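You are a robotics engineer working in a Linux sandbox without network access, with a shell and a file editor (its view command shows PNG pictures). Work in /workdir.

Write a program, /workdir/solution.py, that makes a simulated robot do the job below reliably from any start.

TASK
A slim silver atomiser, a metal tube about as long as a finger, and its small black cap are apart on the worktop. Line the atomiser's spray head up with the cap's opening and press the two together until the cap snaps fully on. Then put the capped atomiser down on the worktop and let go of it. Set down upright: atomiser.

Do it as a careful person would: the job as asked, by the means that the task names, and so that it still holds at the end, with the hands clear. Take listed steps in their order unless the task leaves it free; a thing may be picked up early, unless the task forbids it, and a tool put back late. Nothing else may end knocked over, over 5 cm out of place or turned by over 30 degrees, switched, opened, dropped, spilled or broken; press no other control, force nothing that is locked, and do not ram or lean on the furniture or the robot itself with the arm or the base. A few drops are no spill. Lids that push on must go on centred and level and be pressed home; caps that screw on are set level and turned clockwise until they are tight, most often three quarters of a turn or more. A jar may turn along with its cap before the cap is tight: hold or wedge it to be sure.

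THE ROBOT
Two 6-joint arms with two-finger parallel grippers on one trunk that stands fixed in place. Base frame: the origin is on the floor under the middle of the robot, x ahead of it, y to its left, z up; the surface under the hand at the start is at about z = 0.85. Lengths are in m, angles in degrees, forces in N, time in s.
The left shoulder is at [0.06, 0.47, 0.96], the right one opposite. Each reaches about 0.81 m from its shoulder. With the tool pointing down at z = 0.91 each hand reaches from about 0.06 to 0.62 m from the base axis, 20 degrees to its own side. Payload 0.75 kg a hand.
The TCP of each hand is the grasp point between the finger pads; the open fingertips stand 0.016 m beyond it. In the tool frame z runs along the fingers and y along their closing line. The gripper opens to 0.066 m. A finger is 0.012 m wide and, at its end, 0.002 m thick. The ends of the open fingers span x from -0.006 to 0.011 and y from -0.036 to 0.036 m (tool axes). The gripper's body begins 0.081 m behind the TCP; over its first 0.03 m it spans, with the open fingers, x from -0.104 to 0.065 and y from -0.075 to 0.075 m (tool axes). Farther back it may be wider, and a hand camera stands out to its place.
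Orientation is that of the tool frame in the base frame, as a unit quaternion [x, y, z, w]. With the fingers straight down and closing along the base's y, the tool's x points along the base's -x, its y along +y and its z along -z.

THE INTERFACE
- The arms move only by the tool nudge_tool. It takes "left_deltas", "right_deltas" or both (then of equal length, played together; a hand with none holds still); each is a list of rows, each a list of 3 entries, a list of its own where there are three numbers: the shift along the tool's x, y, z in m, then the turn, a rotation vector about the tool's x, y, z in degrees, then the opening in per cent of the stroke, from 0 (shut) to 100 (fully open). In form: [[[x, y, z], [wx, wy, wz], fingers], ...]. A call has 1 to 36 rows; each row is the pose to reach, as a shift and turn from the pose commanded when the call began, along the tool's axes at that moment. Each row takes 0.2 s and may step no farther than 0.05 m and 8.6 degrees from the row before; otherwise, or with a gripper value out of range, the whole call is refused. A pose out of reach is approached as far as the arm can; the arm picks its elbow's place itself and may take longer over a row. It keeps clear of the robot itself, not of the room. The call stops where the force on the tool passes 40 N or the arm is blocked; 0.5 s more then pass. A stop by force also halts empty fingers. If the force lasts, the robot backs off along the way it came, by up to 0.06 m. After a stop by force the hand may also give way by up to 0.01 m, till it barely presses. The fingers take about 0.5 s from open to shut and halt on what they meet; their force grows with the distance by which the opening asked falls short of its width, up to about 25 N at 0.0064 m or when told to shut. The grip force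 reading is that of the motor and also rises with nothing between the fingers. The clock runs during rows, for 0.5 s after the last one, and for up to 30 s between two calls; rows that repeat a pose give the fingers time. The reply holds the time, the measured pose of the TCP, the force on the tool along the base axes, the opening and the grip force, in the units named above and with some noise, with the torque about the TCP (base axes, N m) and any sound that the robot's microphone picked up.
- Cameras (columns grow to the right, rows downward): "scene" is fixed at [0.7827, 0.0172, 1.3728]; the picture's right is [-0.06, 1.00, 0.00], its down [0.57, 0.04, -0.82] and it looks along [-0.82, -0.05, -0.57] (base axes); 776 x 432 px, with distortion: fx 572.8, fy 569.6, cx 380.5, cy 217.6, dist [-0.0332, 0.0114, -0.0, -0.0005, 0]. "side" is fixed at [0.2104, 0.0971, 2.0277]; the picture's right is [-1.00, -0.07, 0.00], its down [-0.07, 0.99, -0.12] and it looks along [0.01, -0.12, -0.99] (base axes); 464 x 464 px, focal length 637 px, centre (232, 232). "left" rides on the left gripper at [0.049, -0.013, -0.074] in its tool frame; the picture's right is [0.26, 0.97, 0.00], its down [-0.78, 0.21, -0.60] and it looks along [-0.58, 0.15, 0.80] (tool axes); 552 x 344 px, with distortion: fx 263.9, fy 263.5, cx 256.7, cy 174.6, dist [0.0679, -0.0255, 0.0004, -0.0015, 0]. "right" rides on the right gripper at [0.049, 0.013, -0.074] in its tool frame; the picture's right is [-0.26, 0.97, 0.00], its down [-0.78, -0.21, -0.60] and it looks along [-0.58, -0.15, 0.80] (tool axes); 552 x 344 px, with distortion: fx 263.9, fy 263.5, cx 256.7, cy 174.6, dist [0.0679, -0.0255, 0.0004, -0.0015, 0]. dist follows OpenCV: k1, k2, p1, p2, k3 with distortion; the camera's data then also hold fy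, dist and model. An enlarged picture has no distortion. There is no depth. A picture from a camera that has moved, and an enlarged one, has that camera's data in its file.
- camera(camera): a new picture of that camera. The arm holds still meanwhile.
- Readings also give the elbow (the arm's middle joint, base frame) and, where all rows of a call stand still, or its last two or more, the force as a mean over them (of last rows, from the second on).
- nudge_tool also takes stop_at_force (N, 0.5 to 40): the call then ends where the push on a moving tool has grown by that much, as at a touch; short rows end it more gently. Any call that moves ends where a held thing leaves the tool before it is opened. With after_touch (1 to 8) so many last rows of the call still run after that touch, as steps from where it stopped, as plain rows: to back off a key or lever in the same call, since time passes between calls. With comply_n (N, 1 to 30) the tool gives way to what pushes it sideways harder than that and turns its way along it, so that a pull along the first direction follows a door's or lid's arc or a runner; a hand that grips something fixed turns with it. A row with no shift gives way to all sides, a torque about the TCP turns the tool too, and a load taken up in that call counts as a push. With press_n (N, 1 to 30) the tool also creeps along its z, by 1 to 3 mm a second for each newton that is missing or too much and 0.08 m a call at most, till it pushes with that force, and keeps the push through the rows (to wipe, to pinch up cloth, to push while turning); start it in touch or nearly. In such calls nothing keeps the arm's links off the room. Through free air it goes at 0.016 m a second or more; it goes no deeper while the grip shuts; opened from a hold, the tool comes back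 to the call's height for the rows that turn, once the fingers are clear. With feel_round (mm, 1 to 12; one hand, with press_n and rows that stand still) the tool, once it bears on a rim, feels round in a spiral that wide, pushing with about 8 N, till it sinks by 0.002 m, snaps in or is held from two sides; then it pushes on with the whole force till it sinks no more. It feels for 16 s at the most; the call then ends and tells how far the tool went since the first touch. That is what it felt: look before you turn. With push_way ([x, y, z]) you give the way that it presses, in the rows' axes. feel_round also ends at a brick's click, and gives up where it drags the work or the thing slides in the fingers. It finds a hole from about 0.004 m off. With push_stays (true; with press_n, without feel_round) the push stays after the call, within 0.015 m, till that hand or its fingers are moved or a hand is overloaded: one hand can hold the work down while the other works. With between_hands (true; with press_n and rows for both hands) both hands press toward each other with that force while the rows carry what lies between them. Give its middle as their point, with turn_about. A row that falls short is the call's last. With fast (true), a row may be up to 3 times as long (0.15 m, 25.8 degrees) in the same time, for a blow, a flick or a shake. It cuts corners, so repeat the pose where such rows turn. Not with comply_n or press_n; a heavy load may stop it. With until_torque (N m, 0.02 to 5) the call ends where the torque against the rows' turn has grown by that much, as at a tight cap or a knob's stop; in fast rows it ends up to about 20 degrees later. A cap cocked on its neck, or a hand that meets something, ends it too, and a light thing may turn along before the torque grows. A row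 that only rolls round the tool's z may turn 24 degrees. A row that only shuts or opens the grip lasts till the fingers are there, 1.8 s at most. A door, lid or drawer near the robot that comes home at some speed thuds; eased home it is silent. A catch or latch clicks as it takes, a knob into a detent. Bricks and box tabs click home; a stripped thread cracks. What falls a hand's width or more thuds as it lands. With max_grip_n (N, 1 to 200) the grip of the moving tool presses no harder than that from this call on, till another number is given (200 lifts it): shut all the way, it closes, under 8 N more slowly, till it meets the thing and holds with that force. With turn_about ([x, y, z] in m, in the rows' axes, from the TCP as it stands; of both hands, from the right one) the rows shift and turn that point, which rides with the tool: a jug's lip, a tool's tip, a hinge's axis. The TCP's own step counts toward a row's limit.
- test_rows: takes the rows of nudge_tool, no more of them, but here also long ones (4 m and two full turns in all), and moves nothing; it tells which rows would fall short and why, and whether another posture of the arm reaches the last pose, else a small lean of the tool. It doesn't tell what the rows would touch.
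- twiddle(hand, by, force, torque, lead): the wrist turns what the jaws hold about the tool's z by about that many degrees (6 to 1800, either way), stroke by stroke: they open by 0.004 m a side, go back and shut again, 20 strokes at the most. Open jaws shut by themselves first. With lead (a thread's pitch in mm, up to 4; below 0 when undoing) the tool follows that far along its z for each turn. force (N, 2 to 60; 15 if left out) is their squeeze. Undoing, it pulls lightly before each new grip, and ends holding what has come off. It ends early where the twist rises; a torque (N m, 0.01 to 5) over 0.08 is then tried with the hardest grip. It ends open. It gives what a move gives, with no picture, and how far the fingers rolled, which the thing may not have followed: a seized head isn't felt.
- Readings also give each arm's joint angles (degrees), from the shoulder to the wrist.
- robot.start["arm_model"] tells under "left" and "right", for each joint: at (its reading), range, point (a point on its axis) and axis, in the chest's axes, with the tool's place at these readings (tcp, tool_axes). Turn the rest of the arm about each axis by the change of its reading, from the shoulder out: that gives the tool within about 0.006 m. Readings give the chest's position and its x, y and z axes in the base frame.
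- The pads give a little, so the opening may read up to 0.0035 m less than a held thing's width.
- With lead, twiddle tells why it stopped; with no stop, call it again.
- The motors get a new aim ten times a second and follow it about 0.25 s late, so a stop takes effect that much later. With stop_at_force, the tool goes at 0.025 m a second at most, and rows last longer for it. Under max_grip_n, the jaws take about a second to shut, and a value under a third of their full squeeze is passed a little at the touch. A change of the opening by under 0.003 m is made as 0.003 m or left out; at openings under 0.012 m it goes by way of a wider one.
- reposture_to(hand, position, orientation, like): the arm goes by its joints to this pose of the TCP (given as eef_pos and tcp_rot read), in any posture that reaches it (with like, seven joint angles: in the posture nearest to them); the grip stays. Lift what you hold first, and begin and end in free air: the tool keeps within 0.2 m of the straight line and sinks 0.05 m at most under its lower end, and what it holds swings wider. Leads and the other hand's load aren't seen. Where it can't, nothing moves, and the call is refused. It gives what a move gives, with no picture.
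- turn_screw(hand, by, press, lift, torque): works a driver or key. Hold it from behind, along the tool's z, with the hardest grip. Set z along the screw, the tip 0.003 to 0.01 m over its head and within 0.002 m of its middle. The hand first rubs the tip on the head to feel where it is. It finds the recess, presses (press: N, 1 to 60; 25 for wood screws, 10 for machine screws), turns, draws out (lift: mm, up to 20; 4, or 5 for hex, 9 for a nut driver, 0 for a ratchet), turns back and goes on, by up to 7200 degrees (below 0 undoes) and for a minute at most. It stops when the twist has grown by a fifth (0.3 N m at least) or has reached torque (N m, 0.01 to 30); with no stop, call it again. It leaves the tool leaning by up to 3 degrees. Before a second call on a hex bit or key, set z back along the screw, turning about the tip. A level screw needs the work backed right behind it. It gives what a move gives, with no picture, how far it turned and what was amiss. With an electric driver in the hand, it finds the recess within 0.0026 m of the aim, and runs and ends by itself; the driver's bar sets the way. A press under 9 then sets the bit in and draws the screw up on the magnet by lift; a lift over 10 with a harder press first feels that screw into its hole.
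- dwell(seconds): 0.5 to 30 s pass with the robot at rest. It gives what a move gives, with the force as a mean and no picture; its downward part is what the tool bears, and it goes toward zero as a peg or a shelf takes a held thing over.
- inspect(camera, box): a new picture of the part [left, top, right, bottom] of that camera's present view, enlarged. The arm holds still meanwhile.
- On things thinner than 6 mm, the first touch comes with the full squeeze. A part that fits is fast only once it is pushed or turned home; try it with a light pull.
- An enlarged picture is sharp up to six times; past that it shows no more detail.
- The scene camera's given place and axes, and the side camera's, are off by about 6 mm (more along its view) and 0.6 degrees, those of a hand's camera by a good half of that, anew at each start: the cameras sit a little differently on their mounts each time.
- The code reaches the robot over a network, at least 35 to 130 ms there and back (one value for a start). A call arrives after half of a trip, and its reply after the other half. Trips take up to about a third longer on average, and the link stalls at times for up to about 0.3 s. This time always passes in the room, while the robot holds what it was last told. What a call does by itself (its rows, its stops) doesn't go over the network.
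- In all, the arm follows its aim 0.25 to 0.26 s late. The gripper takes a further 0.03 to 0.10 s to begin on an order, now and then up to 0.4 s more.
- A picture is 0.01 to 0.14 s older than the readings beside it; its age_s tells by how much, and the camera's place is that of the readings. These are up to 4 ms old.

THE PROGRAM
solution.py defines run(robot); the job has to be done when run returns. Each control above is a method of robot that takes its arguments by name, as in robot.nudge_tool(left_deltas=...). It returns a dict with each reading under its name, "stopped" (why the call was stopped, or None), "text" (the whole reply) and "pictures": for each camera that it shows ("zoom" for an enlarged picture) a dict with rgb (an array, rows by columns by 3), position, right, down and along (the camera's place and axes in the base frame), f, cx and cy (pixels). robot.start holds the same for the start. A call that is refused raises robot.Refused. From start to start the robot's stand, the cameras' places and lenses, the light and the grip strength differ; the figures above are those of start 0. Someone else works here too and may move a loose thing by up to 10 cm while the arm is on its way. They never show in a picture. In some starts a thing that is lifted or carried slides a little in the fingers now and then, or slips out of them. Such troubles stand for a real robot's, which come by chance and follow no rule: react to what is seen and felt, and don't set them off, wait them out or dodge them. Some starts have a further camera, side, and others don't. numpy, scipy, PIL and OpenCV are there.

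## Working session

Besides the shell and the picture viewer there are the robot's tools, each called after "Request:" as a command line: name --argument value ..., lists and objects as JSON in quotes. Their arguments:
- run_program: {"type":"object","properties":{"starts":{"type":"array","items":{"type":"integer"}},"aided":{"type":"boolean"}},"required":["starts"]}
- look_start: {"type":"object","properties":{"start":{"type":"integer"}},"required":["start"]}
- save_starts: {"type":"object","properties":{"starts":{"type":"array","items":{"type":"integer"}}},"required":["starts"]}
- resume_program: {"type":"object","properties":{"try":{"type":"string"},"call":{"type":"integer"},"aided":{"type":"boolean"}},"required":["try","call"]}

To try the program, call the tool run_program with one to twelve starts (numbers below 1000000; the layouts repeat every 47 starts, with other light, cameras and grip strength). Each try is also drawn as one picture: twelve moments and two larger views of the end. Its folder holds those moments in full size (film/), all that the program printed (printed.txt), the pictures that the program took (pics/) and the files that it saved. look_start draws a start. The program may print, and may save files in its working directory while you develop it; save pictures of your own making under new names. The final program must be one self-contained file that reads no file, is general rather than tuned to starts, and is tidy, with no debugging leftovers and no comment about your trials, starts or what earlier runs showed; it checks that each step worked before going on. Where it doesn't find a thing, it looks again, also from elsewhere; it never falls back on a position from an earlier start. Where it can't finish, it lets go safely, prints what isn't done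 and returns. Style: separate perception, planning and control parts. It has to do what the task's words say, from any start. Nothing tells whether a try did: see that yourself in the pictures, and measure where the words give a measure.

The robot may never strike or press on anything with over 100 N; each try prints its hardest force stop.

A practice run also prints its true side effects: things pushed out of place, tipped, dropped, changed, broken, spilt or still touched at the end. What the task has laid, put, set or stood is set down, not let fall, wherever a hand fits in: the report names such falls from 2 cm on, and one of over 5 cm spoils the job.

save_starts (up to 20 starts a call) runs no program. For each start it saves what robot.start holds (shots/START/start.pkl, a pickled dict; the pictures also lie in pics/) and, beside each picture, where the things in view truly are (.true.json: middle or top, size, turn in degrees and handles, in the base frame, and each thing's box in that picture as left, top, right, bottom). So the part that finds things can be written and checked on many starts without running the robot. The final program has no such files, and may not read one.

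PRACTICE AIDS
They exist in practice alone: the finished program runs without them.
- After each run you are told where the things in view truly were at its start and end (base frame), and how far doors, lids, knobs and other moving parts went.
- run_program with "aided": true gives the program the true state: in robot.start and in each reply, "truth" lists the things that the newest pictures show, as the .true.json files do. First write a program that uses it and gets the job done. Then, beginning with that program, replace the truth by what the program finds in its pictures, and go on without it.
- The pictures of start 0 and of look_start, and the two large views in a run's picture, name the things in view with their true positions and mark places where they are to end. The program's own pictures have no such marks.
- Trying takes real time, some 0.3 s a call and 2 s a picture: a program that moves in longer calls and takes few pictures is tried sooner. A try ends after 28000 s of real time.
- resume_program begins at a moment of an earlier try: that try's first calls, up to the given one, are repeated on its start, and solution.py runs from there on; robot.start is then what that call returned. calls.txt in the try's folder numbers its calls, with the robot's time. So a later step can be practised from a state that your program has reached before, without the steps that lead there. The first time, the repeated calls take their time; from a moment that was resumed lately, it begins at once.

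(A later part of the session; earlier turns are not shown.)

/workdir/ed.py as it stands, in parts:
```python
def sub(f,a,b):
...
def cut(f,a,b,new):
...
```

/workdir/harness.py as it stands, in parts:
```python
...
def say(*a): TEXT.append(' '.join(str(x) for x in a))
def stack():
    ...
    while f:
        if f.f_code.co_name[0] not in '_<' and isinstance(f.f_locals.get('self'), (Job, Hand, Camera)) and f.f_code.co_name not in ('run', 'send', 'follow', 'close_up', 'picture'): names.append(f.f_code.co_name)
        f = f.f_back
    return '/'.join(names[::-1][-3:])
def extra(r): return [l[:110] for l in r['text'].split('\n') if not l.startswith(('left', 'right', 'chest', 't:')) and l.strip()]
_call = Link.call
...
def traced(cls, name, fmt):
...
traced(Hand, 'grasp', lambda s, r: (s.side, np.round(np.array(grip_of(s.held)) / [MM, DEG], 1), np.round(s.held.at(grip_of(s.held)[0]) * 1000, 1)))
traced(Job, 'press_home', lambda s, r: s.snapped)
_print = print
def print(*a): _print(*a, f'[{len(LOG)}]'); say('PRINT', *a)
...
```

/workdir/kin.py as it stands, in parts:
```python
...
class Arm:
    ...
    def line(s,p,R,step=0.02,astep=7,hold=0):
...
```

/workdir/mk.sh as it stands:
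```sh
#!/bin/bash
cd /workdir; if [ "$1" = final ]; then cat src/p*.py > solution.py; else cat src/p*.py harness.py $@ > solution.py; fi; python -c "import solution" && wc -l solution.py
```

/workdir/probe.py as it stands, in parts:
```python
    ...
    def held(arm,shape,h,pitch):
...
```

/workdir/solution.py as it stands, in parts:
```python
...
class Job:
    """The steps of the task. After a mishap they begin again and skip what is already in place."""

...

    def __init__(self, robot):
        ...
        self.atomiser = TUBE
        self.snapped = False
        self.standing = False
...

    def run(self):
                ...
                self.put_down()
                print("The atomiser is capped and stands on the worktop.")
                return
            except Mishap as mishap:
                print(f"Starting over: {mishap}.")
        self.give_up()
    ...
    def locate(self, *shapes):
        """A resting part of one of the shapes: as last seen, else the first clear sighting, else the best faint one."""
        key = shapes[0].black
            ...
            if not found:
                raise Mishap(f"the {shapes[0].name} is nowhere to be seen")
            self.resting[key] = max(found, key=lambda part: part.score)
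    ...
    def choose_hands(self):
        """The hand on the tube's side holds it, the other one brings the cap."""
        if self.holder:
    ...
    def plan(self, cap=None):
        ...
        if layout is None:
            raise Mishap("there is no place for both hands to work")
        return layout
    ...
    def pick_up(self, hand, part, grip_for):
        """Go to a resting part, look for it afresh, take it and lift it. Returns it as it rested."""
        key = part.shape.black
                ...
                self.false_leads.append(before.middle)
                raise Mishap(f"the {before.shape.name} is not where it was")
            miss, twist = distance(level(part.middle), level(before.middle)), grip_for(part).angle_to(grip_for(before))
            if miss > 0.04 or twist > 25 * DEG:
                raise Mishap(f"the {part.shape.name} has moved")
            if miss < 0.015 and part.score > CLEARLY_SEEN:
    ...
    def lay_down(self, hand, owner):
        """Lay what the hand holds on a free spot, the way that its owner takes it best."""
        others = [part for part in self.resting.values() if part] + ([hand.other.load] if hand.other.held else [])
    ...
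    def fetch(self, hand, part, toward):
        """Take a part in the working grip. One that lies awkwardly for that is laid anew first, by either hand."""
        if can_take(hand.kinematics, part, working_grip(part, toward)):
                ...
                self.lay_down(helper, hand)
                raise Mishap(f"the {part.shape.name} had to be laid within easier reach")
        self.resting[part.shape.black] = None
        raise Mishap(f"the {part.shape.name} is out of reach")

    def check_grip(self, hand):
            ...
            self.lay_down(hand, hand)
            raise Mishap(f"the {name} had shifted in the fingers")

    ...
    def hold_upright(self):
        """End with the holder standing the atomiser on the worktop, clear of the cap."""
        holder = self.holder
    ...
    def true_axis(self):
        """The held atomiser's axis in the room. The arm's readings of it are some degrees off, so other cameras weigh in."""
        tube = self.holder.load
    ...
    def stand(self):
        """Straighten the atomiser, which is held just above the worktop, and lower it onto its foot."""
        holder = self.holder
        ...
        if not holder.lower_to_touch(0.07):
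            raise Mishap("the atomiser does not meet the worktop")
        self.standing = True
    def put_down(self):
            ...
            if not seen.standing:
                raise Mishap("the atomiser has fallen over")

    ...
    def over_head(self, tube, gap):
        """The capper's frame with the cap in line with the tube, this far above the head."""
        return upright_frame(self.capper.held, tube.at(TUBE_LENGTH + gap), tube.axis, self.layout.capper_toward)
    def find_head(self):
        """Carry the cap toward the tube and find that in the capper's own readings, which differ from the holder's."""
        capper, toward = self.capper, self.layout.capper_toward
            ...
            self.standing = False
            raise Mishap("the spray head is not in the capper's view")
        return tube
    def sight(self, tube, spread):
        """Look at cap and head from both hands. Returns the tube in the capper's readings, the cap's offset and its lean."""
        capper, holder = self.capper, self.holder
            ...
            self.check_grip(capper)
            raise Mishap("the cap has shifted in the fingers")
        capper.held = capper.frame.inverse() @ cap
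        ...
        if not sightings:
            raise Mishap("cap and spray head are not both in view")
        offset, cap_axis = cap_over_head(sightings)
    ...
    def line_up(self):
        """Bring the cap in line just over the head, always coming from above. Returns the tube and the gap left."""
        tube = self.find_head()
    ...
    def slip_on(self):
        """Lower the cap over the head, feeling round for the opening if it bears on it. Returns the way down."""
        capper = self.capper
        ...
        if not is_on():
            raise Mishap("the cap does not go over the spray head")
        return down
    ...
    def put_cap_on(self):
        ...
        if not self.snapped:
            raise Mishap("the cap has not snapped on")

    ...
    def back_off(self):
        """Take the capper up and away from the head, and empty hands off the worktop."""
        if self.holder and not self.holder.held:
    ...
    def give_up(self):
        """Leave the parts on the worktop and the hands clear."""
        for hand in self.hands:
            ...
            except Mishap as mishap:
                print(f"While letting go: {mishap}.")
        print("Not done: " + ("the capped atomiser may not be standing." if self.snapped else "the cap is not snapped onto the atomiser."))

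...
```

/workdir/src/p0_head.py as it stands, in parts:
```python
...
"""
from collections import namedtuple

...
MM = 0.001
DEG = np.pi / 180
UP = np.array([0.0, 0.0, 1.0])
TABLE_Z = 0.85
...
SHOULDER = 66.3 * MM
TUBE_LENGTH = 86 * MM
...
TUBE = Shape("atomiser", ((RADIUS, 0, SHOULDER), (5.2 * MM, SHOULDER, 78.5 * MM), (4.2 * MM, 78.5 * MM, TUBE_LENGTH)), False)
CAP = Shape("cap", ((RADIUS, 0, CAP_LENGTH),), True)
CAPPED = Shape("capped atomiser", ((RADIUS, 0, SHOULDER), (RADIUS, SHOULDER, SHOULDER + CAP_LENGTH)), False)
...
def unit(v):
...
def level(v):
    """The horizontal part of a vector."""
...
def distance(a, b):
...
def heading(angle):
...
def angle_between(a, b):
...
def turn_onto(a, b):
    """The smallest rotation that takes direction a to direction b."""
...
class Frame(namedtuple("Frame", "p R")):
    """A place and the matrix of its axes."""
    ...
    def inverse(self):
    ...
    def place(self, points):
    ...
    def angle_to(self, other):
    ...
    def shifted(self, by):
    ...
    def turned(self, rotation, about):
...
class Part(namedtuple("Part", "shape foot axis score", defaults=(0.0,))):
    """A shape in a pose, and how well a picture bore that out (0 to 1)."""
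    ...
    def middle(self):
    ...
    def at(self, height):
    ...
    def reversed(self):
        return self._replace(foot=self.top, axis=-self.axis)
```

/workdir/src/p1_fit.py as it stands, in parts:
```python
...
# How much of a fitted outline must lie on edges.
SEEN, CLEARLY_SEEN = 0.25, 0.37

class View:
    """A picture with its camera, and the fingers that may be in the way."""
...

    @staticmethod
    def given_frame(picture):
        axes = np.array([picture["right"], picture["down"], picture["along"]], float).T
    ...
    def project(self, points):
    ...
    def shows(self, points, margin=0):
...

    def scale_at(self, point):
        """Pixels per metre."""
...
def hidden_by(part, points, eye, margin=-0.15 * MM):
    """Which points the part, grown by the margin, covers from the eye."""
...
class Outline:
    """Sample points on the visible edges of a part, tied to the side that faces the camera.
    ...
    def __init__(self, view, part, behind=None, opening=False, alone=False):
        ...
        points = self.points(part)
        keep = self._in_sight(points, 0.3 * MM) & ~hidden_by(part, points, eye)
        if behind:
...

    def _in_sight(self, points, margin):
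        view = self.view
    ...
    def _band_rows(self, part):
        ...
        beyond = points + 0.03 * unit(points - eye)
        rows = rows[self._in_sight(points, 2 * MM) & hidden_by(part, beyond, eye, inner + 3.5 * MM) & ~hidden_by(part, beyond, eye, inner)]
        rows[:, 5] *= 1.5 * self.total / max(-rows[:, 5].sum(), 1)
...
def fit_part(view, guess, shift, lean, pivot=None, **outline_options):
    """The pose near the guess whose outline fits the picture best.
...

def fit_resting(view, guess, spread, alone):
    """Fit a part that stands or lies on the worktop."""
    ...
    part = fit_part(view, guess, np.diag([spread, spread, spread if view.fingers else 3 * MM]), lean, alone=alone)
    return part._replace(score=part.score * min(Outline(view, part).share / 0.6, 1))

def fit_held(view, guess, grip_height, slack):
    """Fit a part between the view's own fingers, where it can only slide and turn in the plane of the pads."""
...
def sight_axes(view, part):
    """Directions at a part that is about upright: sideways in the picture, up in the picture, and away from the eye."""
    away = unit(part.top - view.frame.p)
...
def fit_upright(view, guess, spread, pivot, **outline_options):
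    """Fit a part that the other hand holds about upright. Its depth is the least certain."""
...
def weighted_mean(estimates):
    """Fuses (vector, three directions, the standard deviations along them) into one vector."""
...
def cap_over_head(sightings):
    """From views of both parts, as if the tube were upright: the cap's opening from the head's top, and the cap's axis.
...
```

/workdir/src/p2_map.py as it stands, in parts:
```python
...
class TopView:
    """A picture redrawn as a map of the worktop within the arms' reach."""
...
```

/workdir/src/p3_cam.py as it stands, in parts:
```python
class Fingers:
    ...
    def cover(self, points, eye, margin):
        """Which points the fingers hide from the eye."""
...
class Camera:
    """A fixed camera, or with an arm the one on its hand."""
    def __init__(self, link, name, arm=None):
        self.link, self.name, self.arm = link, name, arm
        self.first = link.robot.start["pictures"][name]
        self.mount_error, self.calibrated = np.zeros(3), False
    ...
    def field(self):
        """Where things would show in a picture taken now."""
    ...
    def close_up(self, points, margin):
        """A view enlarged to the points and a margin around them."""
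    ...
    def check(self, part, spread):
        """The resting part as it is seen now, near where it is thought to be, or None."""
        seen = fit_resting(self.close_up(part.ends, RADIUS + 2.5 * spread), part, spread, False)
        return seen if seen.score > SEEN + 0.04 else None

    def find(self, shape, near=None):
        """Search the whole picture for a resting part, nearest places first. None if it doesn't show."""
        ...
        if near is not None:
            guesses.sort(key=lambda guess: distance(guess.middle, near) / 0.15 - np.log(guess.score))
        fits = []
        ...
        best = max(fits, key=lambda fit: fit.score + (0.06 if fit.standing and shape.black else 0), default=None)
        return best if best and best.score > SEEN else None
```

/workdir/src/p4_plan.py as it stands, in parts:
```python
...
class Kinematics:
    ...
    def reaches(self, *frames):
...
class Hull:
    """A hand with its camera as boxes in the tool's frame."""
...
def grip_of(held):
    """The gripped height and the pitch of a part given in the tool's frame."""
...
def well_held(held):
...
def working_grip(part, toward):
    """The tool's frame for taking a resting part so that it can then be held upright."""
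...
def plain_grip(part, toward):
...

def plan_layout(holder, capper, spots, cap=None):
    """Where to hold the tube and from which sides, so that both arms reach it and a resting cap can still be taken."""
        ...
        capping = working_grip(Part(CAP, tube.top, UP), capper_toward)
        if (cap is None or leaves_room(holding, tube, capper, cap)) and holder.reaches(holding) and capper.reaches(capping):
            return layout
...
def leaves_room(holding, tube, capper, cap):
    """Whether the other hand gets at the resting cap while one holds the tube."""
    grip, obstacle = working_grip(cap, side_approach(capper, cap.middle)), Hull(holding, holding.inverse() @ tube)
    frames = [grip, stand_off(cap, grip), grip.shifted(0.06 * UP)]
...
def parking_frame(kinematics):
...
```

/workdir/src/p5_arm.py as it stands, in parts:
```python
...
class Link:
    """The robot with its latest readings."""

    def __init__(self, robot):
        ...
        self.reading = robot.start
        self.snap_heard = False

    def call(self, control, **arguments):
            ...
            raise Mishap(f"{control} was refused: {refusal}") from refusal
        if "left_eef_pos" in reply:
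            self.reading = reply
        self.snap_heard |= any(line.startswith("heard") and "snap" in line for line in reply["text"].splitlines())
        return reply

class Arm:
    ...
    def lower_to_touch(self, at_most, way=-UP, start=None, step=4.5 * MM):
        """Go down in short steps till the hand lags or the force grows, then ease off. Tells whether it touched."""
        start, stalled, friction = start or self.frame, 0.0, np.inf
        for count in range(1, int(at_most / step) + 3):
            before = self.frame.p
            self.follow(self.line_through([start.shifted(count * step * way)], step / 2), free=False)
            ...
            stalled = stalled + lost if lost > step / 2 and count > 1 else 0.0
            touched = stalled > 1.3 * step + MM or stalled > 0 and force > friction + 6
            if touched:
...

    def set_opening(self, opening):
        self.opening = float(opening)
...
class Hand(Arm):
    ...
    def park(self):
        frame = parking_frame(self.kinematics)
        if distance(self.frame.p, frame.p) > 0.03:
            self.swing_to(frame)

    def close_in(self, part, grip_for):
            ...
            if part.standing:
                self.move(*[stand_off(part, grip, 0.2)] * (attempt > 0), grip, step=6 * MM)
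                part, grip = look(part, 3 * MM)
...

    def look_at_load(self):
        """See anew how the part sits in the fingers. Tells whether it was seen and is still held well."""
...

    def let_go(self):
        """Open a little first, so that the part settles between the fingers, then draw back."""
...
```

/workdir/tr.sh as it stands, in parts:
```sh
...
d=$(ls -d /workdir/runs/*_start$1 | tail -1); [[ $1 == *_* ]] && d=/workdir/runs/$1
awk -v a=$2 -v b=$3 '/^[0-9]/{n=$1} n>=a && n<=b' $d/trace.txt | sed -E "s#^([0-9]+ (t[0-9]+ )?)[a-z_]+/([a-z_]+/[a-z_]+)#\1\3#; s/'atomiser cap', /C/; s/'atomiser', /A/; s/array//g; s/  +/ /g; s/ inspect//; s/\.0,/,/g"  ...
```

```bash
cd /workdir && cp -r src old/src_020 && python - <<'E'
from ed import *
sub('p0_head.py','from collections import namedtuple','import re\nfrom collections import namedtuple')
sub('p1_fit.py','SEEN, CLEARLY_SEEN = 0.25, 0.37','FAINTLY_SEEN, SEEN, CLEARLY_SEEN = 0.17, 0.3, 0.37')
sub('p1_fit.py','''    def scale_at(self, point):''','''    def in_sight(self, points, margin):
        """Which points show and are not behind the fingers, grown by the margin."""
        shown = self.shows(points, 3)
        return shown & ~self.fingers.cover(points, self.frame.p, margin) if self.fingers else shown

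    def scale_at(self, point):''')
cut('p1_fit.py','    def _in_sight','    @staticmethod\n    def _edge_rows','')
sub('p1_fit.py','self._in_sight(points, 0.3 * MM)','view.in_sight(points, 0.3 * MM)')
sub('p1_fit.py','''        rows = rows[self._in_sight(points, 2 * MM) & hidden_by(part, beyond, eye, inner + 3.5 * MM) & ~hidden_by(part, beyond, eye, inner)]''',
'''        in_band = hidden_by(part, beyond, eye, inner + 3.5 * MM) & ~hidden_by(part, beyond, eye, inner)
        rows = rows[in_band & self.view.in_sight(points, 2 * MM)]''')
sub('p1_fit.py','''def fit_resting(''','''def weigh_by_tone(view, part):
    """Halves the score of an atomiser whose head end is black although it is bare, or bright although it is capped."""
    across = sight_axes(view, part)[0]
    points = np.array([part.at(z) + side * across for z in np.linspace(69, 84, 12) * MM for side in np.linspace(-3, 3, 7) * MM])
    points = points[view.in_sight(points, 0.5 * MM)]
    if part.shape is CAP or len(points) < 20:
        return part
    grey = view.rgb.mean(axis=2)
    columns, rows = np.rint(view.project(points)).astype(int).T
    is_black = np.percentile(grey[rows, columns], 75) < 0.35 * np.percentile(grey, 90)
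    return part if is_black == (part.shape is CAPPED) else part._replace(score=part.score / 2)


def fit_resting(''')
sub('p1_fit.py','''    return part._replace(score=part.score * min(Outline(view, part).share / 0.6, 1))''','''    return weigh_by_tone(view, part._replace(score=part.score * min(Outline(view, part).share / 0.6, 1)))''')
sub('p1_fit.py','''    """Directions at a part that is about upright: sideways in the picture, up in the picture, and away from the eye."""''','''    """Directions at a part's top: across it in the picture, along it in the picture, and away from the eye."""''')
sub('p3_cam.py','seen.score > SEEN + 0.04','seen.score > SEEN')
sub('p3_cam.py','return best if best and best.score > SEEN else None','return best if best and best.score > (SEEN if shape.black else FAINTLY_SEEN) else None')
sub('p5_arm.py','''    """The robot with its latest readings."""''','''    """The robot with its latest readings. The cap is heard to snap as it takes, and to pop as it comes loose."""''')
sub('p5_arm.py','self.snap_heard = False','self.snapped = False')
sub('p5_arm.py','''        self.snap_heard |= any(line.startswith("heard") and "snap" in line for line in reply["text"].splitlines())
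''','''        for sound in re.findall(r"snap|pop", " ".join(re.findall(r"heard.*", reply["text"]))):
            self.snapped = sound == "snap"
''')
sub('p5_arm.py','''        """Go down in short steps till the hand lags or the force grows, then ease off. Tells whether it touched."""''',
'''        """Go down in short steps till the hand lags or the force grows, then ease off. Tells whether it touched.

        Till the hand has been seen to go freely, a lag may only be the joints' friction.
        """''')
sub('p5_arm.py','''            touched = stalled > 1.3 * step + MM or stalled > 0 and force > friction + 6''',
'''            touched = stalled > (1.3 * step + MM if friction < np.inf else 0.012) or stalled > 0 and force > friction + 6''')
cut('p5_arm.py','    def look_at_load','    def let_go','''    def look_at_load(self, shapes):
        """See anew which of the shapes is held and how it sits. Tells whether it was seen and is still held well."""
        view = self.camera.close_up(self.load.ends, 0.02)
        for slack, enough in ((1, CLEARLY_SEEN + 0.05), (2.5, SEEN)):
            fits = [fit_held(view, self.load._replace(shape=shape), grip_of(self.held)[0], slack) for shape in shapes]
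            seen = best_of(weigh_by_tone(view, fit) for fit in fits)
            if seen.score > enough:
                self.held = self.frame.inverse() @ seen
                return well_held(self.held)
        return False

''')
sub('p5_arm.py','''                self.move(*[stand_off(part, grip, 0.2)] * (attempt > 0), grip, step=6 * MM)''','''                run_up = [stand_off(part, grip, 0.2)] if attempt else []
                self.move(*run_up, grip, step=6 * MM)''')
sub('p0_head.py','''        return self._replace(foot=self.top, axis=-self.axis)
''','''        return self._replace(foot=self.top, axis=-self.axis)


def best_of(parts):
    return max(parts, key=lambda part: part.score)
''')
E
cat > src/p6_job.py <<'E'


class Finder:
    """Keeps track of the parts that rest on the worktop."""

    def __init__(self, link, hands):
        self.hands = hands
        self.fixed = [Camera(link, name) for name in ("scene", "side") if name in link.robot.start["pictures"]]
        self.known, self.false_leads = {}, []

    def note(self, part):
        self.known[part.shape] = part
        return part

    def forget(self, part):
        self.known.pop(part.shape, None)

    def doubt(self, part):
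        """The part was not where it had been seen: what shows there counts for less from now on."""
        self.forget(part)
        self.false_leads.append(part.middle)

    def cameras(self):
        """Ever more places to look from: the fixed cameras, these again with the hands away, the free hands' cameras."""
        free = [hand for hand in self.hands if not hand.held]
        yield from self.fixed
        if any([hand.park() for hand in free]):
            yield from self.fixed
        for hand in free:
            for frame in lookout_frames(hand.kinematics):
                hand.swing_to(frame)
                yield hand.camera
            hand.park()

    def locate(self, *shapes):
        """A resting part of one of the shapes: as last seen, else the first clear sighting, else the best faint one."""
        for shape in shapes:
            if shape in self.known:
                return self.known[shape]
        found = []
        for camera in self.cameras():
            for part in filter(None, map(camera.find, shapes)):
                doubts = sum(distance(part.middle, place) < 0.03 for place in self.false_leads)
                found.append(part._replace(score=part.score - 0.1 * doubts))
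            if any(part.score > CLEARLY_SEEN + 0.1 * part.shape.black for part in found):
                break
        if not found:
            raise Mishap(f"the {shapes[0].name} is nowhere to be seen")
        return self.note(best_of(found))


class Job:
    """The steps of the task. After a mishap they begin again and skip what is already in place."""

    ATTEMPTS = 16

    def __init__(self, robot):
        self.link = Link(robot)
        self.hands = left, right = Hand(self.link, "left"), Hand(self.link, "right")
        left.other, right.other = right, left
        self.finder = Finder(self.link, self.hands)
        self.holder = self.capper = self.spots = self.layout = None
        # Whether the holder has the atomiser's foot on the worktop.
        self.standing = False
        # The true vertical in the capper's readings, as the standing cap showed it.
        self.capper_up = None

    def run(self):
        for _ in range(self.ATTEMPTS):
            try:
                self.back_off()
                self.choose_hands()
                if not self.link.snapped:
                    self.hold_upright()
                    self.put_cap_on()
                self.put_down()
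                print("The atomiser is capped and stands on the worktop.")
                return
            except Mishap as mishap:
                print(f"Starting over: {mishap}.")
        self.give_up()

    def choose_hands(self):
        """The hand on the tube's side holds it, the other one brings the cap."""
        if self.holder:
            return
        tube, cap = self.finder.locate(TUBE), self.finder.locate(CAP)
        self.spots = rank_spots([TopView(View(camera.first)) for camera in self.finder.fixed], [tube, cap])
        self.capper, self.holder = self.hands if tube.middle[1] < cap.middle[1] else self.hands[::-1]

    def atomiser_shapes(self):
        """What the atomiser may look like now. A cap that is not accounted for may sit loosely on it."""
        if self.link.snapped:
            return [CAPPED]
        return [TUBE] if self.capper.held or CAP in self.finder.known else [TUBE, CAPPED]

    # ---- taking and laying down

    def pick_up(self, hand, part, grip_for):
        """Go to a resting part, look for it afresh, take it and lift it. Returns it as it rested."""
        if not hand.other.held:
            hand.other.park()
        hand.opening = 100.0
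        for _ in range(3):
            hand.swing_to(stand_off(part, grip_for(part)))
            before, part = part, hand.camera.find(part.shape, part)
            if not part:
                self.finder.doubt(before)
                raise Mishap(f"the {before.shape.name} is not where it was")
            self.finder.note(part)
            miss = distance(level(part.middle), level(before.middle))
            if miss > 0.04 or grip_for(part).angle_to(grip_for(before)) > 25 * DEG:
                raise Mishap(f"the {part.shape.name} has moved")
            if miss < 0.02:
                break
        self.finder.doubt(part)
        part = hand.close_in(part, grip_for)
        hand.grasp(part)
        self.finder.false_leads.pop()
        hand.shift(0.05 * UP)
        return part

    def lay_down(self, hand, owner):
        """Lay what the hand holds on a free spot, the way that its owner takes it best."""
        others = list(self.finder.known.values()) + ([hand.other.load] if hand.other.held else [])
        for spot in self.spots:
            toward = owner.kinematics.bearing(spot) + owner.kinematics.side * 35 * DEG
            frame = lying_frame(hand.held, spot + 0.045 * UP, toward)
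            if (all(distance(level(part.middle), level(spot)) > 0.1 for part in others)
                    and Hull(frame, hand.held).gap(hand.other.hull) > 0.05 and hand.kinematics.reaches(frame)):
                hand.shift(max(0.04 - hand.hull.height, 0) * UP)
                hand.swing_to(frame)
                break
        hand.lower_to_touch(hand.hull.height + 0.03)
        hand.let_go()

    def fetch(self, hand, part, toward):
        """Take a part in the working grip. One that lies awkwardly for that is laid anew first, by either hand."""
        if can_take(hand.kinematics, part, working_grip(part, toward)):
            return self.pick_up(hand, part, lambda seen: working_grip(seen, toward))
        for helper in (hand, hand.other):
            bearing = helper.kinematics.bearing(part.middle)
            if can_take(helper.kinematics, part, plain_grip(part, bearing)):
                if helper.held:
                    self.lay_down(helper, helper)
                self.pick_up(helper, part, lambda seen: plain_grip(seen, bearing))
                self.lay_down(helper, hand)
                raise Mishap(f"the {part.shape.name} had to be laid within easier reach")
        self.finder.doubt(part)
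        raise Mishap(f"the {part.shape.name} is out of reach")

    def check_grip(self, hand):
        shapes = self.atomiser_shapes() if hand is self.holder else [CAP]
        if not hand.look_at_load(shapes):
            name = hand.held.shape.name
            self.lay_down(hand, hand)
            raise Mishap(f"the {name} had shifted in the fingers")

    # ---- the tube

    def hold_upright(self):
        """End with the holder standing the atomiser on the worktop, clear of the cap."""
        holder, capper = self.holder, self.capper
        if holder.held:
            self.check_grip(holder)
        elif capper.held:
            capper.park()
        atomiser = holder.load if holder.held else self.finder.locate(*self.atomiser_shapes())
        cap = self.finder.locate(CAP) if atomiser.shape is TUBE and not capper.held else None
        if self.standing and leaves_room(holder.frame, atomiser, capper.kinematics, cap):
            return
        self.standing = False
        self.layout = plan_layout(holder.kinematics, capper.kinematics, self.spots, cap)
        if self.layout is None:
            raise Mishap("there is no place for both hands to work")
        if not holder.held:
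            self.fetch(holder, atomiser, self.layout.holder_toward)
            self.check_grip(holder)
        elif holder.hull.height < 0.03:
            holder.shift(0.045 * UP)
        holder.swing_to(upright_frame(holder.held, self.layout.spot + 0.035 * UP, UP, self.layout.holder_toward))
        self.stand()
        holder.press(-4 * UP)

    def true_axis(self):
        """The held atomiser's axis in the room. The arm's readings of it are some degrees off, so other cameras weigh in."""
        tube = self.holder.load
        estimates = [(tube.axis, np.eye(3), np.full(3, 4 * DEG))]
        witnesses = [(self.finder.fixed[0], UP, 0.8 * DEG)]
        if self.capper_up is not None and distance(self.capper.frame.p, tube.top) < 0.12:
            witnesses.append((self.capper.camera, self.capper_up, 1.5 * DEG))
        for camera, up, error in witnesses:
            if camera.field.shows(tube.middle):
                view = camera.close_up(tube.ends, 0.04)
                seen = weigh_by_tone(view, fit_part(view, tube, np.eye(3) * 0.012, np.eye(3)[:2] * 4 * DEG))
                if seen.score > CLEARLY_SEEN and angle_between(seen.axis, tube.axis) < 14 * DEG:
                    deviations = np.array([error, 8 * DEG, 8 * DEG])
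                    estimates.append((turn_onto(up, UP) @ seen.axis, sight_axes(view, seen), deviations))
        return unit(weighted_mean(estimates))

    def stand(self):
        """Straighten the atomiser, which is held just above the worktop, and lower it onto its foot."""
        holder = self.holder
        self.check_grip(holder)
        holder.move(holder.frame.turned(turn_onto(self.true_axis(), UP), holder.load.foot))
        if not holder.lower_to_touch(0.07):
            raise Mishap("the atomiser does not meet the worktop")
        self.standing = True

    def put_down(self):
        """Set the capped atomiser down afresh, let go, and see that it stands with the hands away."""
        holder = self.holder
        if self.standing:
            self.standing = False
            holder.shift(0.02 * UP)
            self.stand()
        else:
            self.hold_upright()
            holder.press(np.zeros(3))
        self.capper.park()
        self.check_grip(holder)
        atomiser, self.standing = Part(CAPPED, level(holder.load.foot) + TABLE_Z * UP, UP), False
        holder.let_go()
        holder.shift(0.08 * UP)
        holder.park()
        if not (self.finder.fixed[0].check(atomiser, 0.012) or self.finder.locate(CAPPED).axis[2] > 0.9):
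            raise Mishap("the atomiser has fallen over")
        if not self.link.snapped:
            raise Mishap("the cap has come loose")

    # ---- the cap

    def take_cap(self):
        cap = self.finder.locate(CAP)
        cap = self.fetch(self.capper, cap, side_approach(self.capper.kinematics, cap.middle))
        self.capper_up = cap.axis if cap.standing else None

    def take_cap_off(self):
        """Lift a cap that sits loosely on the atomiser."""
        capper, atomiser = self.capper, self.holder.load

        def grip_for(cap):
            return working_grip(cap, self.layout.capper_toward)

        cap = cap_of(atomiser._replace(axis=UP))
        capper.opening = 75.0
        capper.swing_to(stand_off(cap, grip_for(cap)))
        seen = capper.camera.check(atomiser, 0.012)
        if not seen:
            self.standing = False
            raise Mishap("the loose cap is not in the capper's view")
        capper.grasp(capper.close_in(cap_of(seen), grip_for))
        capper.move(capper.frame.shifted(0.04 * UP), step=5 * MM)
        self.holder.held = self.holder.held._replace(shape=TUBE)

    def over_head(self, tube, gap):
        """The capper's frame with the cap in line with the tube, this far above the head."""
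        return upright_frame(self.capper.held, tube.at(TUBE_LENGTH + gap), tube.axis, self.layout.capper_toward)

    def find_head(self):
        """Carry the cap toward the tube and find that in the capper's own readings, which differ from the holder's."""
        capper, toward = self.capper, self.layout.capper_toward
        tube = Part(TUBE, level(self.holder.load.foot) + TABLE_Z * UP, UP if self.capper_up is None else self.capper_up)
        back, aside = -heading(toward), heading(toward + capper.kinematics.side * np.pi / 2)

        def look(gap, offset, spread):
            frame = self.over_head(tube, gap).shifted(offset)
            if frame.p[2] > capper.frame.p[2] + 0.01:
                capper.shift((frame.p - capper.frame.p) * UP)
            capper.swing_to(frame)
            view = capper.camera.close_up([tube.at(0.04), tube.top], 0.01 + 2.5 * spread)
            return fit_upright(view, tube, spread, SHOULDER, behind=capper.load)

        self.check_grip(capper)
        looks = (look(gap, 0.11 * back + side * aside, 0.012) for gap, side in ((0.048, 0.04), (0.03, 0.06), (0.06, -0.04)))
        tube = next((seen for seen in looks if seen.score > SEEN), None)
        tube = tube and look(0.024, 0.04 * back, 6 * MM)
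        if not tube or tube.score < SEEN - 0.05:
            self.standing = False
            raise Mishap("the spray head is not in the capper's view")
        return tube

    def sight(self, tube, spread):
        """Look at cap and head from both hands. Returns the tube in the capper's readings, the cap's offset and its lean."""
        capper, holder = self.capper, self.holder
        sightings = []
        view = capper.camera.close_up([tube.at(0.055), capper.load.top], 0.01 + spread)
        cap = fit_held(view, capper.load, grip_of(capper.held)[0], 0.7)
        if cap.score < SEEN - 0.05:
            raise Mishap("the cap has shifted in the fingers")
        capper.held = capper.frame.inverse() @ cap
        head = fit_upright(view, tube, spread, 0.08, behind=cap)
        if head.score > SEEN:
            tube = head
            sightings.append((view, head, cap, 0.7 * DEG))

        def cap_over(own):
            rotation = turn_onto(tube.axis, own.axis)
            return Frame(own.top - rotation @ tube.top, rotation) @ cap

        view = holder.camera.close_up([holder.load.at(0.05), cap_over(holder.load).at(0.015)], 0.012)
        own = fit_held(view, holder.load, grip_of(holder.held)[0], 0.5)
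        if own.score > SEEN - 0.05:
            holder.held = holder.frame.inverse() @ own
            seen = fit_upright(view, cap_over(own), 3 * MM, 0, behind=own, opening=True)
            if seen.score > SEEN:
                sightings.append((view, own, seen, 2 * DEG))
        if not sightings:
            raise Mishap("cap and spray head are not both in view")
        offset, cap_axis = cap_over_head(sightings)
        axis = turn_onto(cap_axis, UP) @ cap.axis
        top = cap.foot - turn_onto(UP, axis) @ offset
        return Part(TUBE, top - TUBE_LENGTH * axis, axis), offset, angle_between(cap_axis, UP)

    def line_up(self):
        """Bring the cap in line just over the head, always coming from above. Returns the tube and the gap left."""
        tube = self.find_head()
        self.capper.move(self.over_head(tube, 0.028), self.over_head(tube, 0.012), step=5 * MM)
        for attempt in range(6):
            tube, offset, lean = self.sight(tube, 3 * MM if attempt else 4 * MM)
            if attempt == 5 or offset[2] < 7 * MM and np.linalg.norm(offset[:2]) < 0.7 * MM and lean < 3 * DEG:
                break
            from_above = [self.over_head(tube, 0.02)] if offset[2] < 7 * MM else []
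            self.capper.move(*from_above, self.over_head(tube, 4 * MM), step=3 * MM)
        return tube, offset[2]

    def slip_on(self):
        """Lower the cap over the head, feeling round for the opening if it bears on it. Returns the way down."""
        capper, depth = self.capper, TUBE_LENGTH - SHOULDER
        tube, gap = self.line_up()
        down = -turn_onto(UP if self.capper_up is None else self.capper_up, UP) @ tube.axis

        def is_on():
            return self.link.snapped or (tube.top - capper.load.foot) @ tube.axis > depth - 6 * MM

        capper.lower_to_touch(gap + depth + 4 * MM, down, self.over_head(tube, gap), 3 * MM)
        if not is_on():
            capper.feel_round(12, down)
        if not is_on():
            raise Mishap("the cap does not go over the spray head")
        return down

    def put_cap_on(self):
        """Press the cap home, and let go of it under a light push, since a slight pull would pop it off again."""
        capper = self.capper
        if self.holder.held.shape is CAPPED:
            self.take_cap_off()
        elif not capper.held:
            self.take_cap()
        down = self.slip_on()
        for force in (8, 12, 17, 24):
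            if not self.link.snapped:
                capper.press(force * down)
        capper.press(5 * down)
        if self.link.snapped:
            self.holder.held = self.holder.held._replace(shape=CAPPED)
            capper.let_go()
        if not self.link.snapped:
            raise Mishap("the cap has not snapped on")

    # ---- after a mishap

    def back_off(self):
        """Take the capper up and away from the head, and empty hands off the worktop."""
        self.standing = self.standing and bool(self.holder.held)
        for hand in self.hands:
            if hand.held and hand is self.capper and self.link.snapped:
                hand.let_go()
            if not hand.held and hand.opening < 75:
                hand.set_opening(75)
            in_the_way = hand.hull.gap(hand.other.hull) < 0.03 or hand.hull.height < 0.02
            if in_the_way and not (hand is self.holder and self.standing):
                hand.shift(0.05 * UP)

    def give_up(self):
        """Leave the parts on the worktop and the hands clear."""
        for hand in self.hands:
            try:
                if hand is self.holder and hand.held and self.standing:
                    hand.let_go()
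                elif hand.held:
                    self.lay_down(hand, hand)
                hand.park()
            except Mishap as mishap:
                print(f"While letting go: {mishap}.")
        undone = "the capped atomiser may not be standing" if self.link.snapped else "the cap is not snapped onto the atomiser"
        print(f"Not done: {undone}.")


def run(robot):
    Job(robot).run()
E
python - <<'E'
from ed import *
sub('p5_arm.py','''    def set_opening(self''','''    def feel_round(self, force, way):
        """Search in a small spiral till what the hand holds sinks, push on, and ease off."""
        self.send([self.aim] * 10, press_n=force, feel_round=5, push_way=(self.aim.R.T @ way).tolist())
        self.aim = self.frame
        self.press(np.zeros(3))

    def set_opening(self''')
sub('p5_arm.py','''        frame = parking_frame(self.kinematics)
        if distance(self.frame.p, frame.p) > 0.03:
            self.swing_to(frame)
''','''        """Go out of the way. Tells whether that took a move."""
        frame = parking_frame(self.kinematics)
        is_out = distance(self.frame.p, frame.p) > 0.03
        if is_out:
            self.swing_to(frame)
        return is_out
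''')
sub('p0_head.py','''def best_of(''','''def cap_of(capped):
    return Part(CAP, capped.at(SHOULDER), capped.axis)


def best_of(''')
sub('p4_plan.py','''def plan_layout(holder, capper, spots, cap=None):''','''def plan_layout(holder, capper, spots, cap):''')
sub('p4_plan.py','''        if (cap is None or leaves_room(holding, tube, capper, cap)) and''','''        if leaves_room(holding, tube, capper, cap) and''')
sub('p4_plan.py','''    """Whether the other hand gets at the resting cap while one holds the tube."""
''','''    """Whether the other hand gets at the resting cap, if there is one, while one holds the tube."""
    if cap is None:
        return True
''')
sub('p3_cam.py','distance(guess.middle, near)','distance(guess.middle, near.middle)')
s=open('harness.py').read()
s=s.replace("(Job, Hand, Camera)","(Job, Hand, Camera, Finder)").replace("traced(Job, 'press_home', lambda s, r: s.snapped)\n","").replace("[l[:110] for l","[l[:75] for l")
open('harness.py','w').write(s)
E
cat > sc1.py <<'E'

def scenario(robot):
    job = Job(robot); job.choose_hands(); c = job.capper
    job.take_cap(); job.check_grip(c)
    rng = np.random.default_rng(int(abs(robot.start['left_eef_pos'][0]) * 1e4))
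    for k in range(3):
        c.shift(np.array([0.0, 0, rng.uniform(0.03, 0.08)]))
        c.held = None; c.set_opening(75); robot.dwell(seconds=2)
        cap = job.finder.locate(CAP); say('LOCATED', cap)
        b = c.kinematics.bearing(cap.middle)
        for d in (0, 50):
            try:
                c.swing_to(stand_off(cap._replace(axis=UP), working_grip(Part(CAP, level(cap.middle) + (TABLE_Z + 0.005) * UP, UP), b + d * DEG)))
                c.camera.find(CAP, cap)
            except Mishap as m: say('M', m)
        for j in range(4):
            try: job.back_off(); job.take_cap(); job.check_grip(c); break
            except Mishap as m: print('M', m)
        else: return
E
./mk.sh sc1.py
```

```text
1626 solution.py
```

Request:
run_program --starts '[16,17,18]' --aided true

```text
start 16: the program ran to its end; ended at 128 s after 84 calls; force stops 0; side effects: atomiser/cap is still touched; picture: runs/021_start16/film.png
truly, at the start (base frame, m): atomiser middle [0.417, -0.05, 0.858], turned -90.0 degrees; worktop top [0.68, -0.17, 0.85], turned -90.0 degrees; atomiser cap middle [0.45, 0.08, 0.862], turned -90.0 degrees; kitchen scale tare button middle [0.604, -0.255, 0.869], slid to -0.0 (shut 0.0, open 0.002); cereal bowl middle [0.66, 0.22, 0.884], turned -90.0 degrees; top right drawer middle [0.542, -0.168, 0.689], slid to 0.0 (shut 0.0, open 0.4); slice of bread middle [0.679, 0.02, 0.863]; kitchen scale middle [0.69, -0.2, 0.859], turned -90.0 degrees; side plate middle [0.68, 0.02, 0.86], turned -90.0 degrees; sponge middle [0.63, 0.38, 0.866]; tumbler middle [0.615, -0.39, 0.896], turned -90.0 degrees; top left drawer middle [0.542, 0.278, 0.689], slid to 0.0 (shut 0.0, open 0.4)
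truly, at the end (base frame, m): atomiser middle [0.417, -0.05, 0.858], turned -90.0 degrees; worktop top [0.68, -0.17, 0.85], turned -90.0 degrees; atomiser cap middle [0.444, 0.08, 0.906], turned -93.0 degrees; slice of bread middle [0.679, 0.02, 0.863]; side plate middle [0.68, 0.02, 0.86], turned -90.0 degrees; cereal bowl middle [0.66, 0.22, 0.884], turned -90.0 degrees; top left drawer middle [0.542, 0.278, 0.689], slid to 0.0 (shut 0.0, open 0.4); top right drawer middle [0.542, -0.168, 0.689], slid to 0.0 (shut 0.0, open 0.4); sponge middle [0.63, 0.38, 0.866]; dish brush middle [0.785, 0.24, 0.87], turned -87.0 degrees; kitchen scale tare button middle [0.604, -0.255, 0.869], slid to -0.0 (shut 0.0, open 0.002); kitchen scale middle [0.69, -0.2, 0.859], turned -90.0 degrees; tea bag middle [0.822, 0.0, 0.854], turned -84.0 degrees; tumbler middle [0.615, -0.39, 0.896], turned -90.0 degrees; teaspoon middle [0.875, 0.17, 0.857], turned -86.0 degrees
truly, parts that move: kitchen scale tare button slides from 0 (shut) to 2 (open) mm: -0 at the start, -0 to -0 on the way, -0 at the end; top right drawer slides from 0 (shut) to 400 (open) mm: 0 at the start, 0 to 0 on the way, 0 at the end; top left drawer slides from 0 (shut) to 400 (open) mm: 0 at the start, 0 to 0 on the way, 0 at the end
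calls 81 pics 47 cpu 52 t 128.3

start 17: the program crashed; ended at 27 s after 16 calls; force stops 0; side effects: none; picture: runs/021_start17/film.png
truly, at the start (base frame, m): atomiser middle [0.417, 0.0, 0.858], turned -90.0 degrees; worktop top [0.68, -0.12, 0.85], turned -90.0 degrees; atomiser cap middle [0.45, 0.13, 0.862], turned -90.0 degrees; kitchen scale tare button middle [0.604, -0.205, 0.869], slid to -0.0 (shut 0.0, open 0.002); kitchen scale middle [0.69, -0.15, 0.859], turned -90.0 degrees; tumbler middle [0.615, -0.34, 0.896], turned -90.0 degrees; top right drawer middle [0.542, -0.118, 0.689], slid to 0.0 (shut 0.0, open 0.4); cereal bowl middle [0.66, 0.27, 0.884], turned -90.0 degrees; slice of bread middle [0.679, 0.069, 0.863]; side plate middle [0.68, 0.07, 0.86], turned -90.0 degrees
truly, at the end (base frame, m): atomiser middle [0.417, 0.0, 0.858], turned -90.0 degrees; worktop top [0.68, -0.12, 0.85], turned -90.0 degrees; atomiser cap middle [0.45, 0.13, 0.862], turned -90.0 degrees; slice of bread middle [0.679, 0.069, 0.863]; side plate middle [0.68, 0.07, 0.86], turned -90.0 degrees; cereal bowl middle [0.66, 0.27, 0.884], turned -90.0 degrees; top left drawer middle [0.542, 0.328, 0.689], slid to 0.0 (shut 0.0, open 0.4); top right drawer middle [0.542, -0.118, 0.689], slid to 0.0 (shut 0.0, open 0.4); sponge middle [0.63, 0.43, 0.866]; dish brush middle [0.785, 0.29, 0.87], turned -87.0 degrees; kitchen scale tare button middle [0.604, -0.205, 0.869], slid to -0.0 (shut 0.0, open 0.002); kitchen scale middle [0.69, -0.15, 0.859], turned -90.0 degrees; tumbler middle [0.615, -0.34, 0.896], turned -90.0 degrees; tea bag middle [0.822, 0.05, 0.854], turned -84.0 degrees; teaspoon middle [0.875, 0.22, 0.857], turned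 -86.0 degrees; mug middle [0.625, -0.51, 0.897], turned -110.0 degrees
truly, parts that move: kitchen scale tare button slides from 0 (shut) to 2 (open) mm: -0 at the start, -0 to -0 on the way, -0 at the end; top right drawer slides from 0 (shut) to 400 (open) mm: 0 at the start, 0 to 0 on the way, 0 at the end; top left drawer slides from 0 (shut) to 400 (open) mm: 0 at the start, 0 to 0 on the way, 0 at the end
calls 16 pics 10 cpu 10 t 27.2
Traceback (most recent call last):
  File "solution.py", line 1604, in run
    try: (scenario if 'scenario' in globals() else _run)(robot)
         ~~~~~~~~~~~~~~~~~~~~~~~~~~~~~~~~~~~~~~~~~~~~~~~^^^^^^^
  File "solution.py", line 1611, in scenario
    job.take_cap(); job.check_grip(c)
    ~~~~~~~~~~~~^^
  File "solution.py", line 1391, in take_cap
    cap = self.fetch(self.capper, cap, side_approach(self.capper.kinematics, cap.middle))
  File "solution.py", line 1296, in fetch
    return self.pick_up(hand, part, lambda seen: working_grip(seen, toward))
           ~~~~~~~~~~~~^^^^^^^^^^^^^^^^^^^^^^^^^^^^^^^^^^^^^^^^^^^^^^^^^^^^^
  File "solution.py", line 1273, in pick_up
    part = hand.close_in(part, grip_for)
  File "solution.py", line 1130, in close_in
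    raise Mishap(f"the {self.side} hand does not settle round the {part.shape.name}")
<run_path>.Mishap: the left hand does not settle round the cap

start 18: the program ran to its end; ended at 117 s after 74 calls; force stops 0; side effects: atomiser/cap is still touched; picture: runs/021_start18/film.png
truly, at the start (base frame, m): atomiser middle [0.367, -0.05, 0.858], turned -90.0 degrees; worktop top [0.63, -0.17, 0.85], turned -90.0 degrees; atomiser cap middle [0.4, 0.08, 0.862], turned -90.0 degrees; cereal bowl middle [0.61, 0.22, 0.884], turned -90.0 degrees; kitchen scale tare button middle [0.554, -0.255, 0.869], slid to -0.0 (shut 0.0, open 0.002); sponge middle [0.58, 0.38, 0.866]; slice of bread middle [0.629, 0.02, 0.863]; kitchen scale middle [0.64, -0.2, 0.859], turned -90.0 degrees; side plate middle [0.63, 0.02, 0.86], turned -90.0 degrees; top left drawer middle [0.492, 0.278, 0.689], slid to 0.0 (shut 0.0, open 0.4); tumbler middle [0.565, -0.39, 0.896], turned -90.0 degrees; top right drawer middle [0.492, -0.168, 0.689], slid to 0.0 (shut 0.0, open 0.4); dish brush middle [0.735, 0.24, 0.87], turned -87.0 degrees; sink plug middle [0.71, 0.43, 0.863], turned -90.0 degrees
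truly, at the end (base frame, m): atomiser middle [0.367, -0.05, 0.858], turned -90.0 degrees; worktop top [0.63, -0.17, 0.85], turned -90.0 degrees; atomiser cap middle [0.411, 0.087, 0.909], turned -86.0 degrees; slice of bread middle [0.629, 0.02, 0.863]; side plate middle [0.63, 0.02, 0.86], turned -90.0 degrees; cereal bowl middle [0.61, 0.22, 0.884], turned -90.0 degrees; top left drawer middle [0.492, 0.278, 0.689], slid to 0.0 (shut 0.0, open 0.4); kitchen scale tare button middle [0.554, -0.255, 0.869], slid to -0.0 (shut 0.0, open 0.002); sponge middle [0.58, 0.38, 0.866]; top right drawer middle [0.492, -0.168, 0.689], slid to 0.0 (shut 0.0, open 0.4); dish brush middle [0.735, 0.24, 0.87], turned -87.0 degrees; tumbler middle [0.565, -0.39, 0.896], turned -90.0 degrees; kitchen scale middle [0.64, -0.2, 0.859], turned -90.0 degrees; tea bag middle [0.772, 0.0, 0.854], turned -84.0 degrees; teaspoon middle [0.825, 0.17, 0.857], turned -86.0 degrees; mug middle [0.575, -0.56, 0.897], turned -110.0 degrees
truly, parts that move: kitchen scale tare button slides from 0 (shut) to 2 (open) mm: -0 at the start, -0 to -0 on the way, -0 at the end; top left drawer slides from 0 (shut) to 400 (open) mm: 0 at the start, 0 to 0 on the way, 0 at the end; top right drawer slides from 0 (shut) to 400 (open) mm: 0 at the start, 0 to 0 on the way, 0 at the end; toaster cancel button slides from 0 (shut) to 2 (open) mm: -0 at the start, -0 to -0 on the way, -0 at the end
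calls 71 pics 41 cpu 47 t 116.5
```

```bash
cd /workdir && ./tr.sh 17 9 16; for s in 16 18; do grep -h "find left *camera" runs/021_start$s/trace.txt | sed -E "s/.*'atomiser cap', //" | uniq; done; python vw.py W390 17:10-16
```

```text
9 look/check left [(A[0.417, 0, 0.858], -90, 90), (C[0.45, 0.13, 0.862], -90, 0)]
 fit cap 0.81 [445.1 130.5 859.6] [0. 0.01 1. ] moved [0.6 1.1 1.1] 0.4
10 t22 move/move l 7 [441.6 130.1 871.2] w 0.0502 Fz 4.4 
11 look/check left [(A[0.417, 0, 0.858], -90, 90), (C[0.45, 0.13, 0.862], -90, 0)]
 fit cap 0.6 [444.5 131.8 859.2] [0.04 0. 1. ] moved [-0.6 1.2 -0.4] 2.3
12 t24 move/move l 8 [440.8 134.5 868.9] w 0.0502 Fz 4.3 
13 look/check left [(A[0.417, 0, 0.858], -90, 90), (C[0.45, 0.13, 0.862], -90, 0)]
 fit cap 0.54 [444.6 131.3 859.7] [ 0.15 -0.02 0.99] moved [ 0.2 -0.5 0.5] 6.6
14 t27 move/move l 9 [441.3 131.8 870.4] w 0.0502 Fz 5.1 
15 look/check left [(A[0.417, 0, 0.858], -90, 90), (C[0.45, 0.13, 0.862], -90, 0)]
 fit cap 0.71 [446.1 129.7 862.6] [0.01 0.02 1. ] moved [ 1.5 -1.6 2.9] 8.4
[0.45, 0.08, 0.862], -90.0, 0)]
[0.449, 0.078, 0.862], -92.0, 0)]
[0.448, 0.078, 0.862], -92.0, 0)]
[0.446, 0.079, 0.862], -93.0, 0)]
[0.4, 0.08, 0.862], -90.0, 0)]
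[0.402, 0.082, 0.862], -89.0, 0)]
[0.405, 0.084, 0.862], -89.0, 0)]
[0.409, 0.086, 0.862], -87.0, 0)]
```

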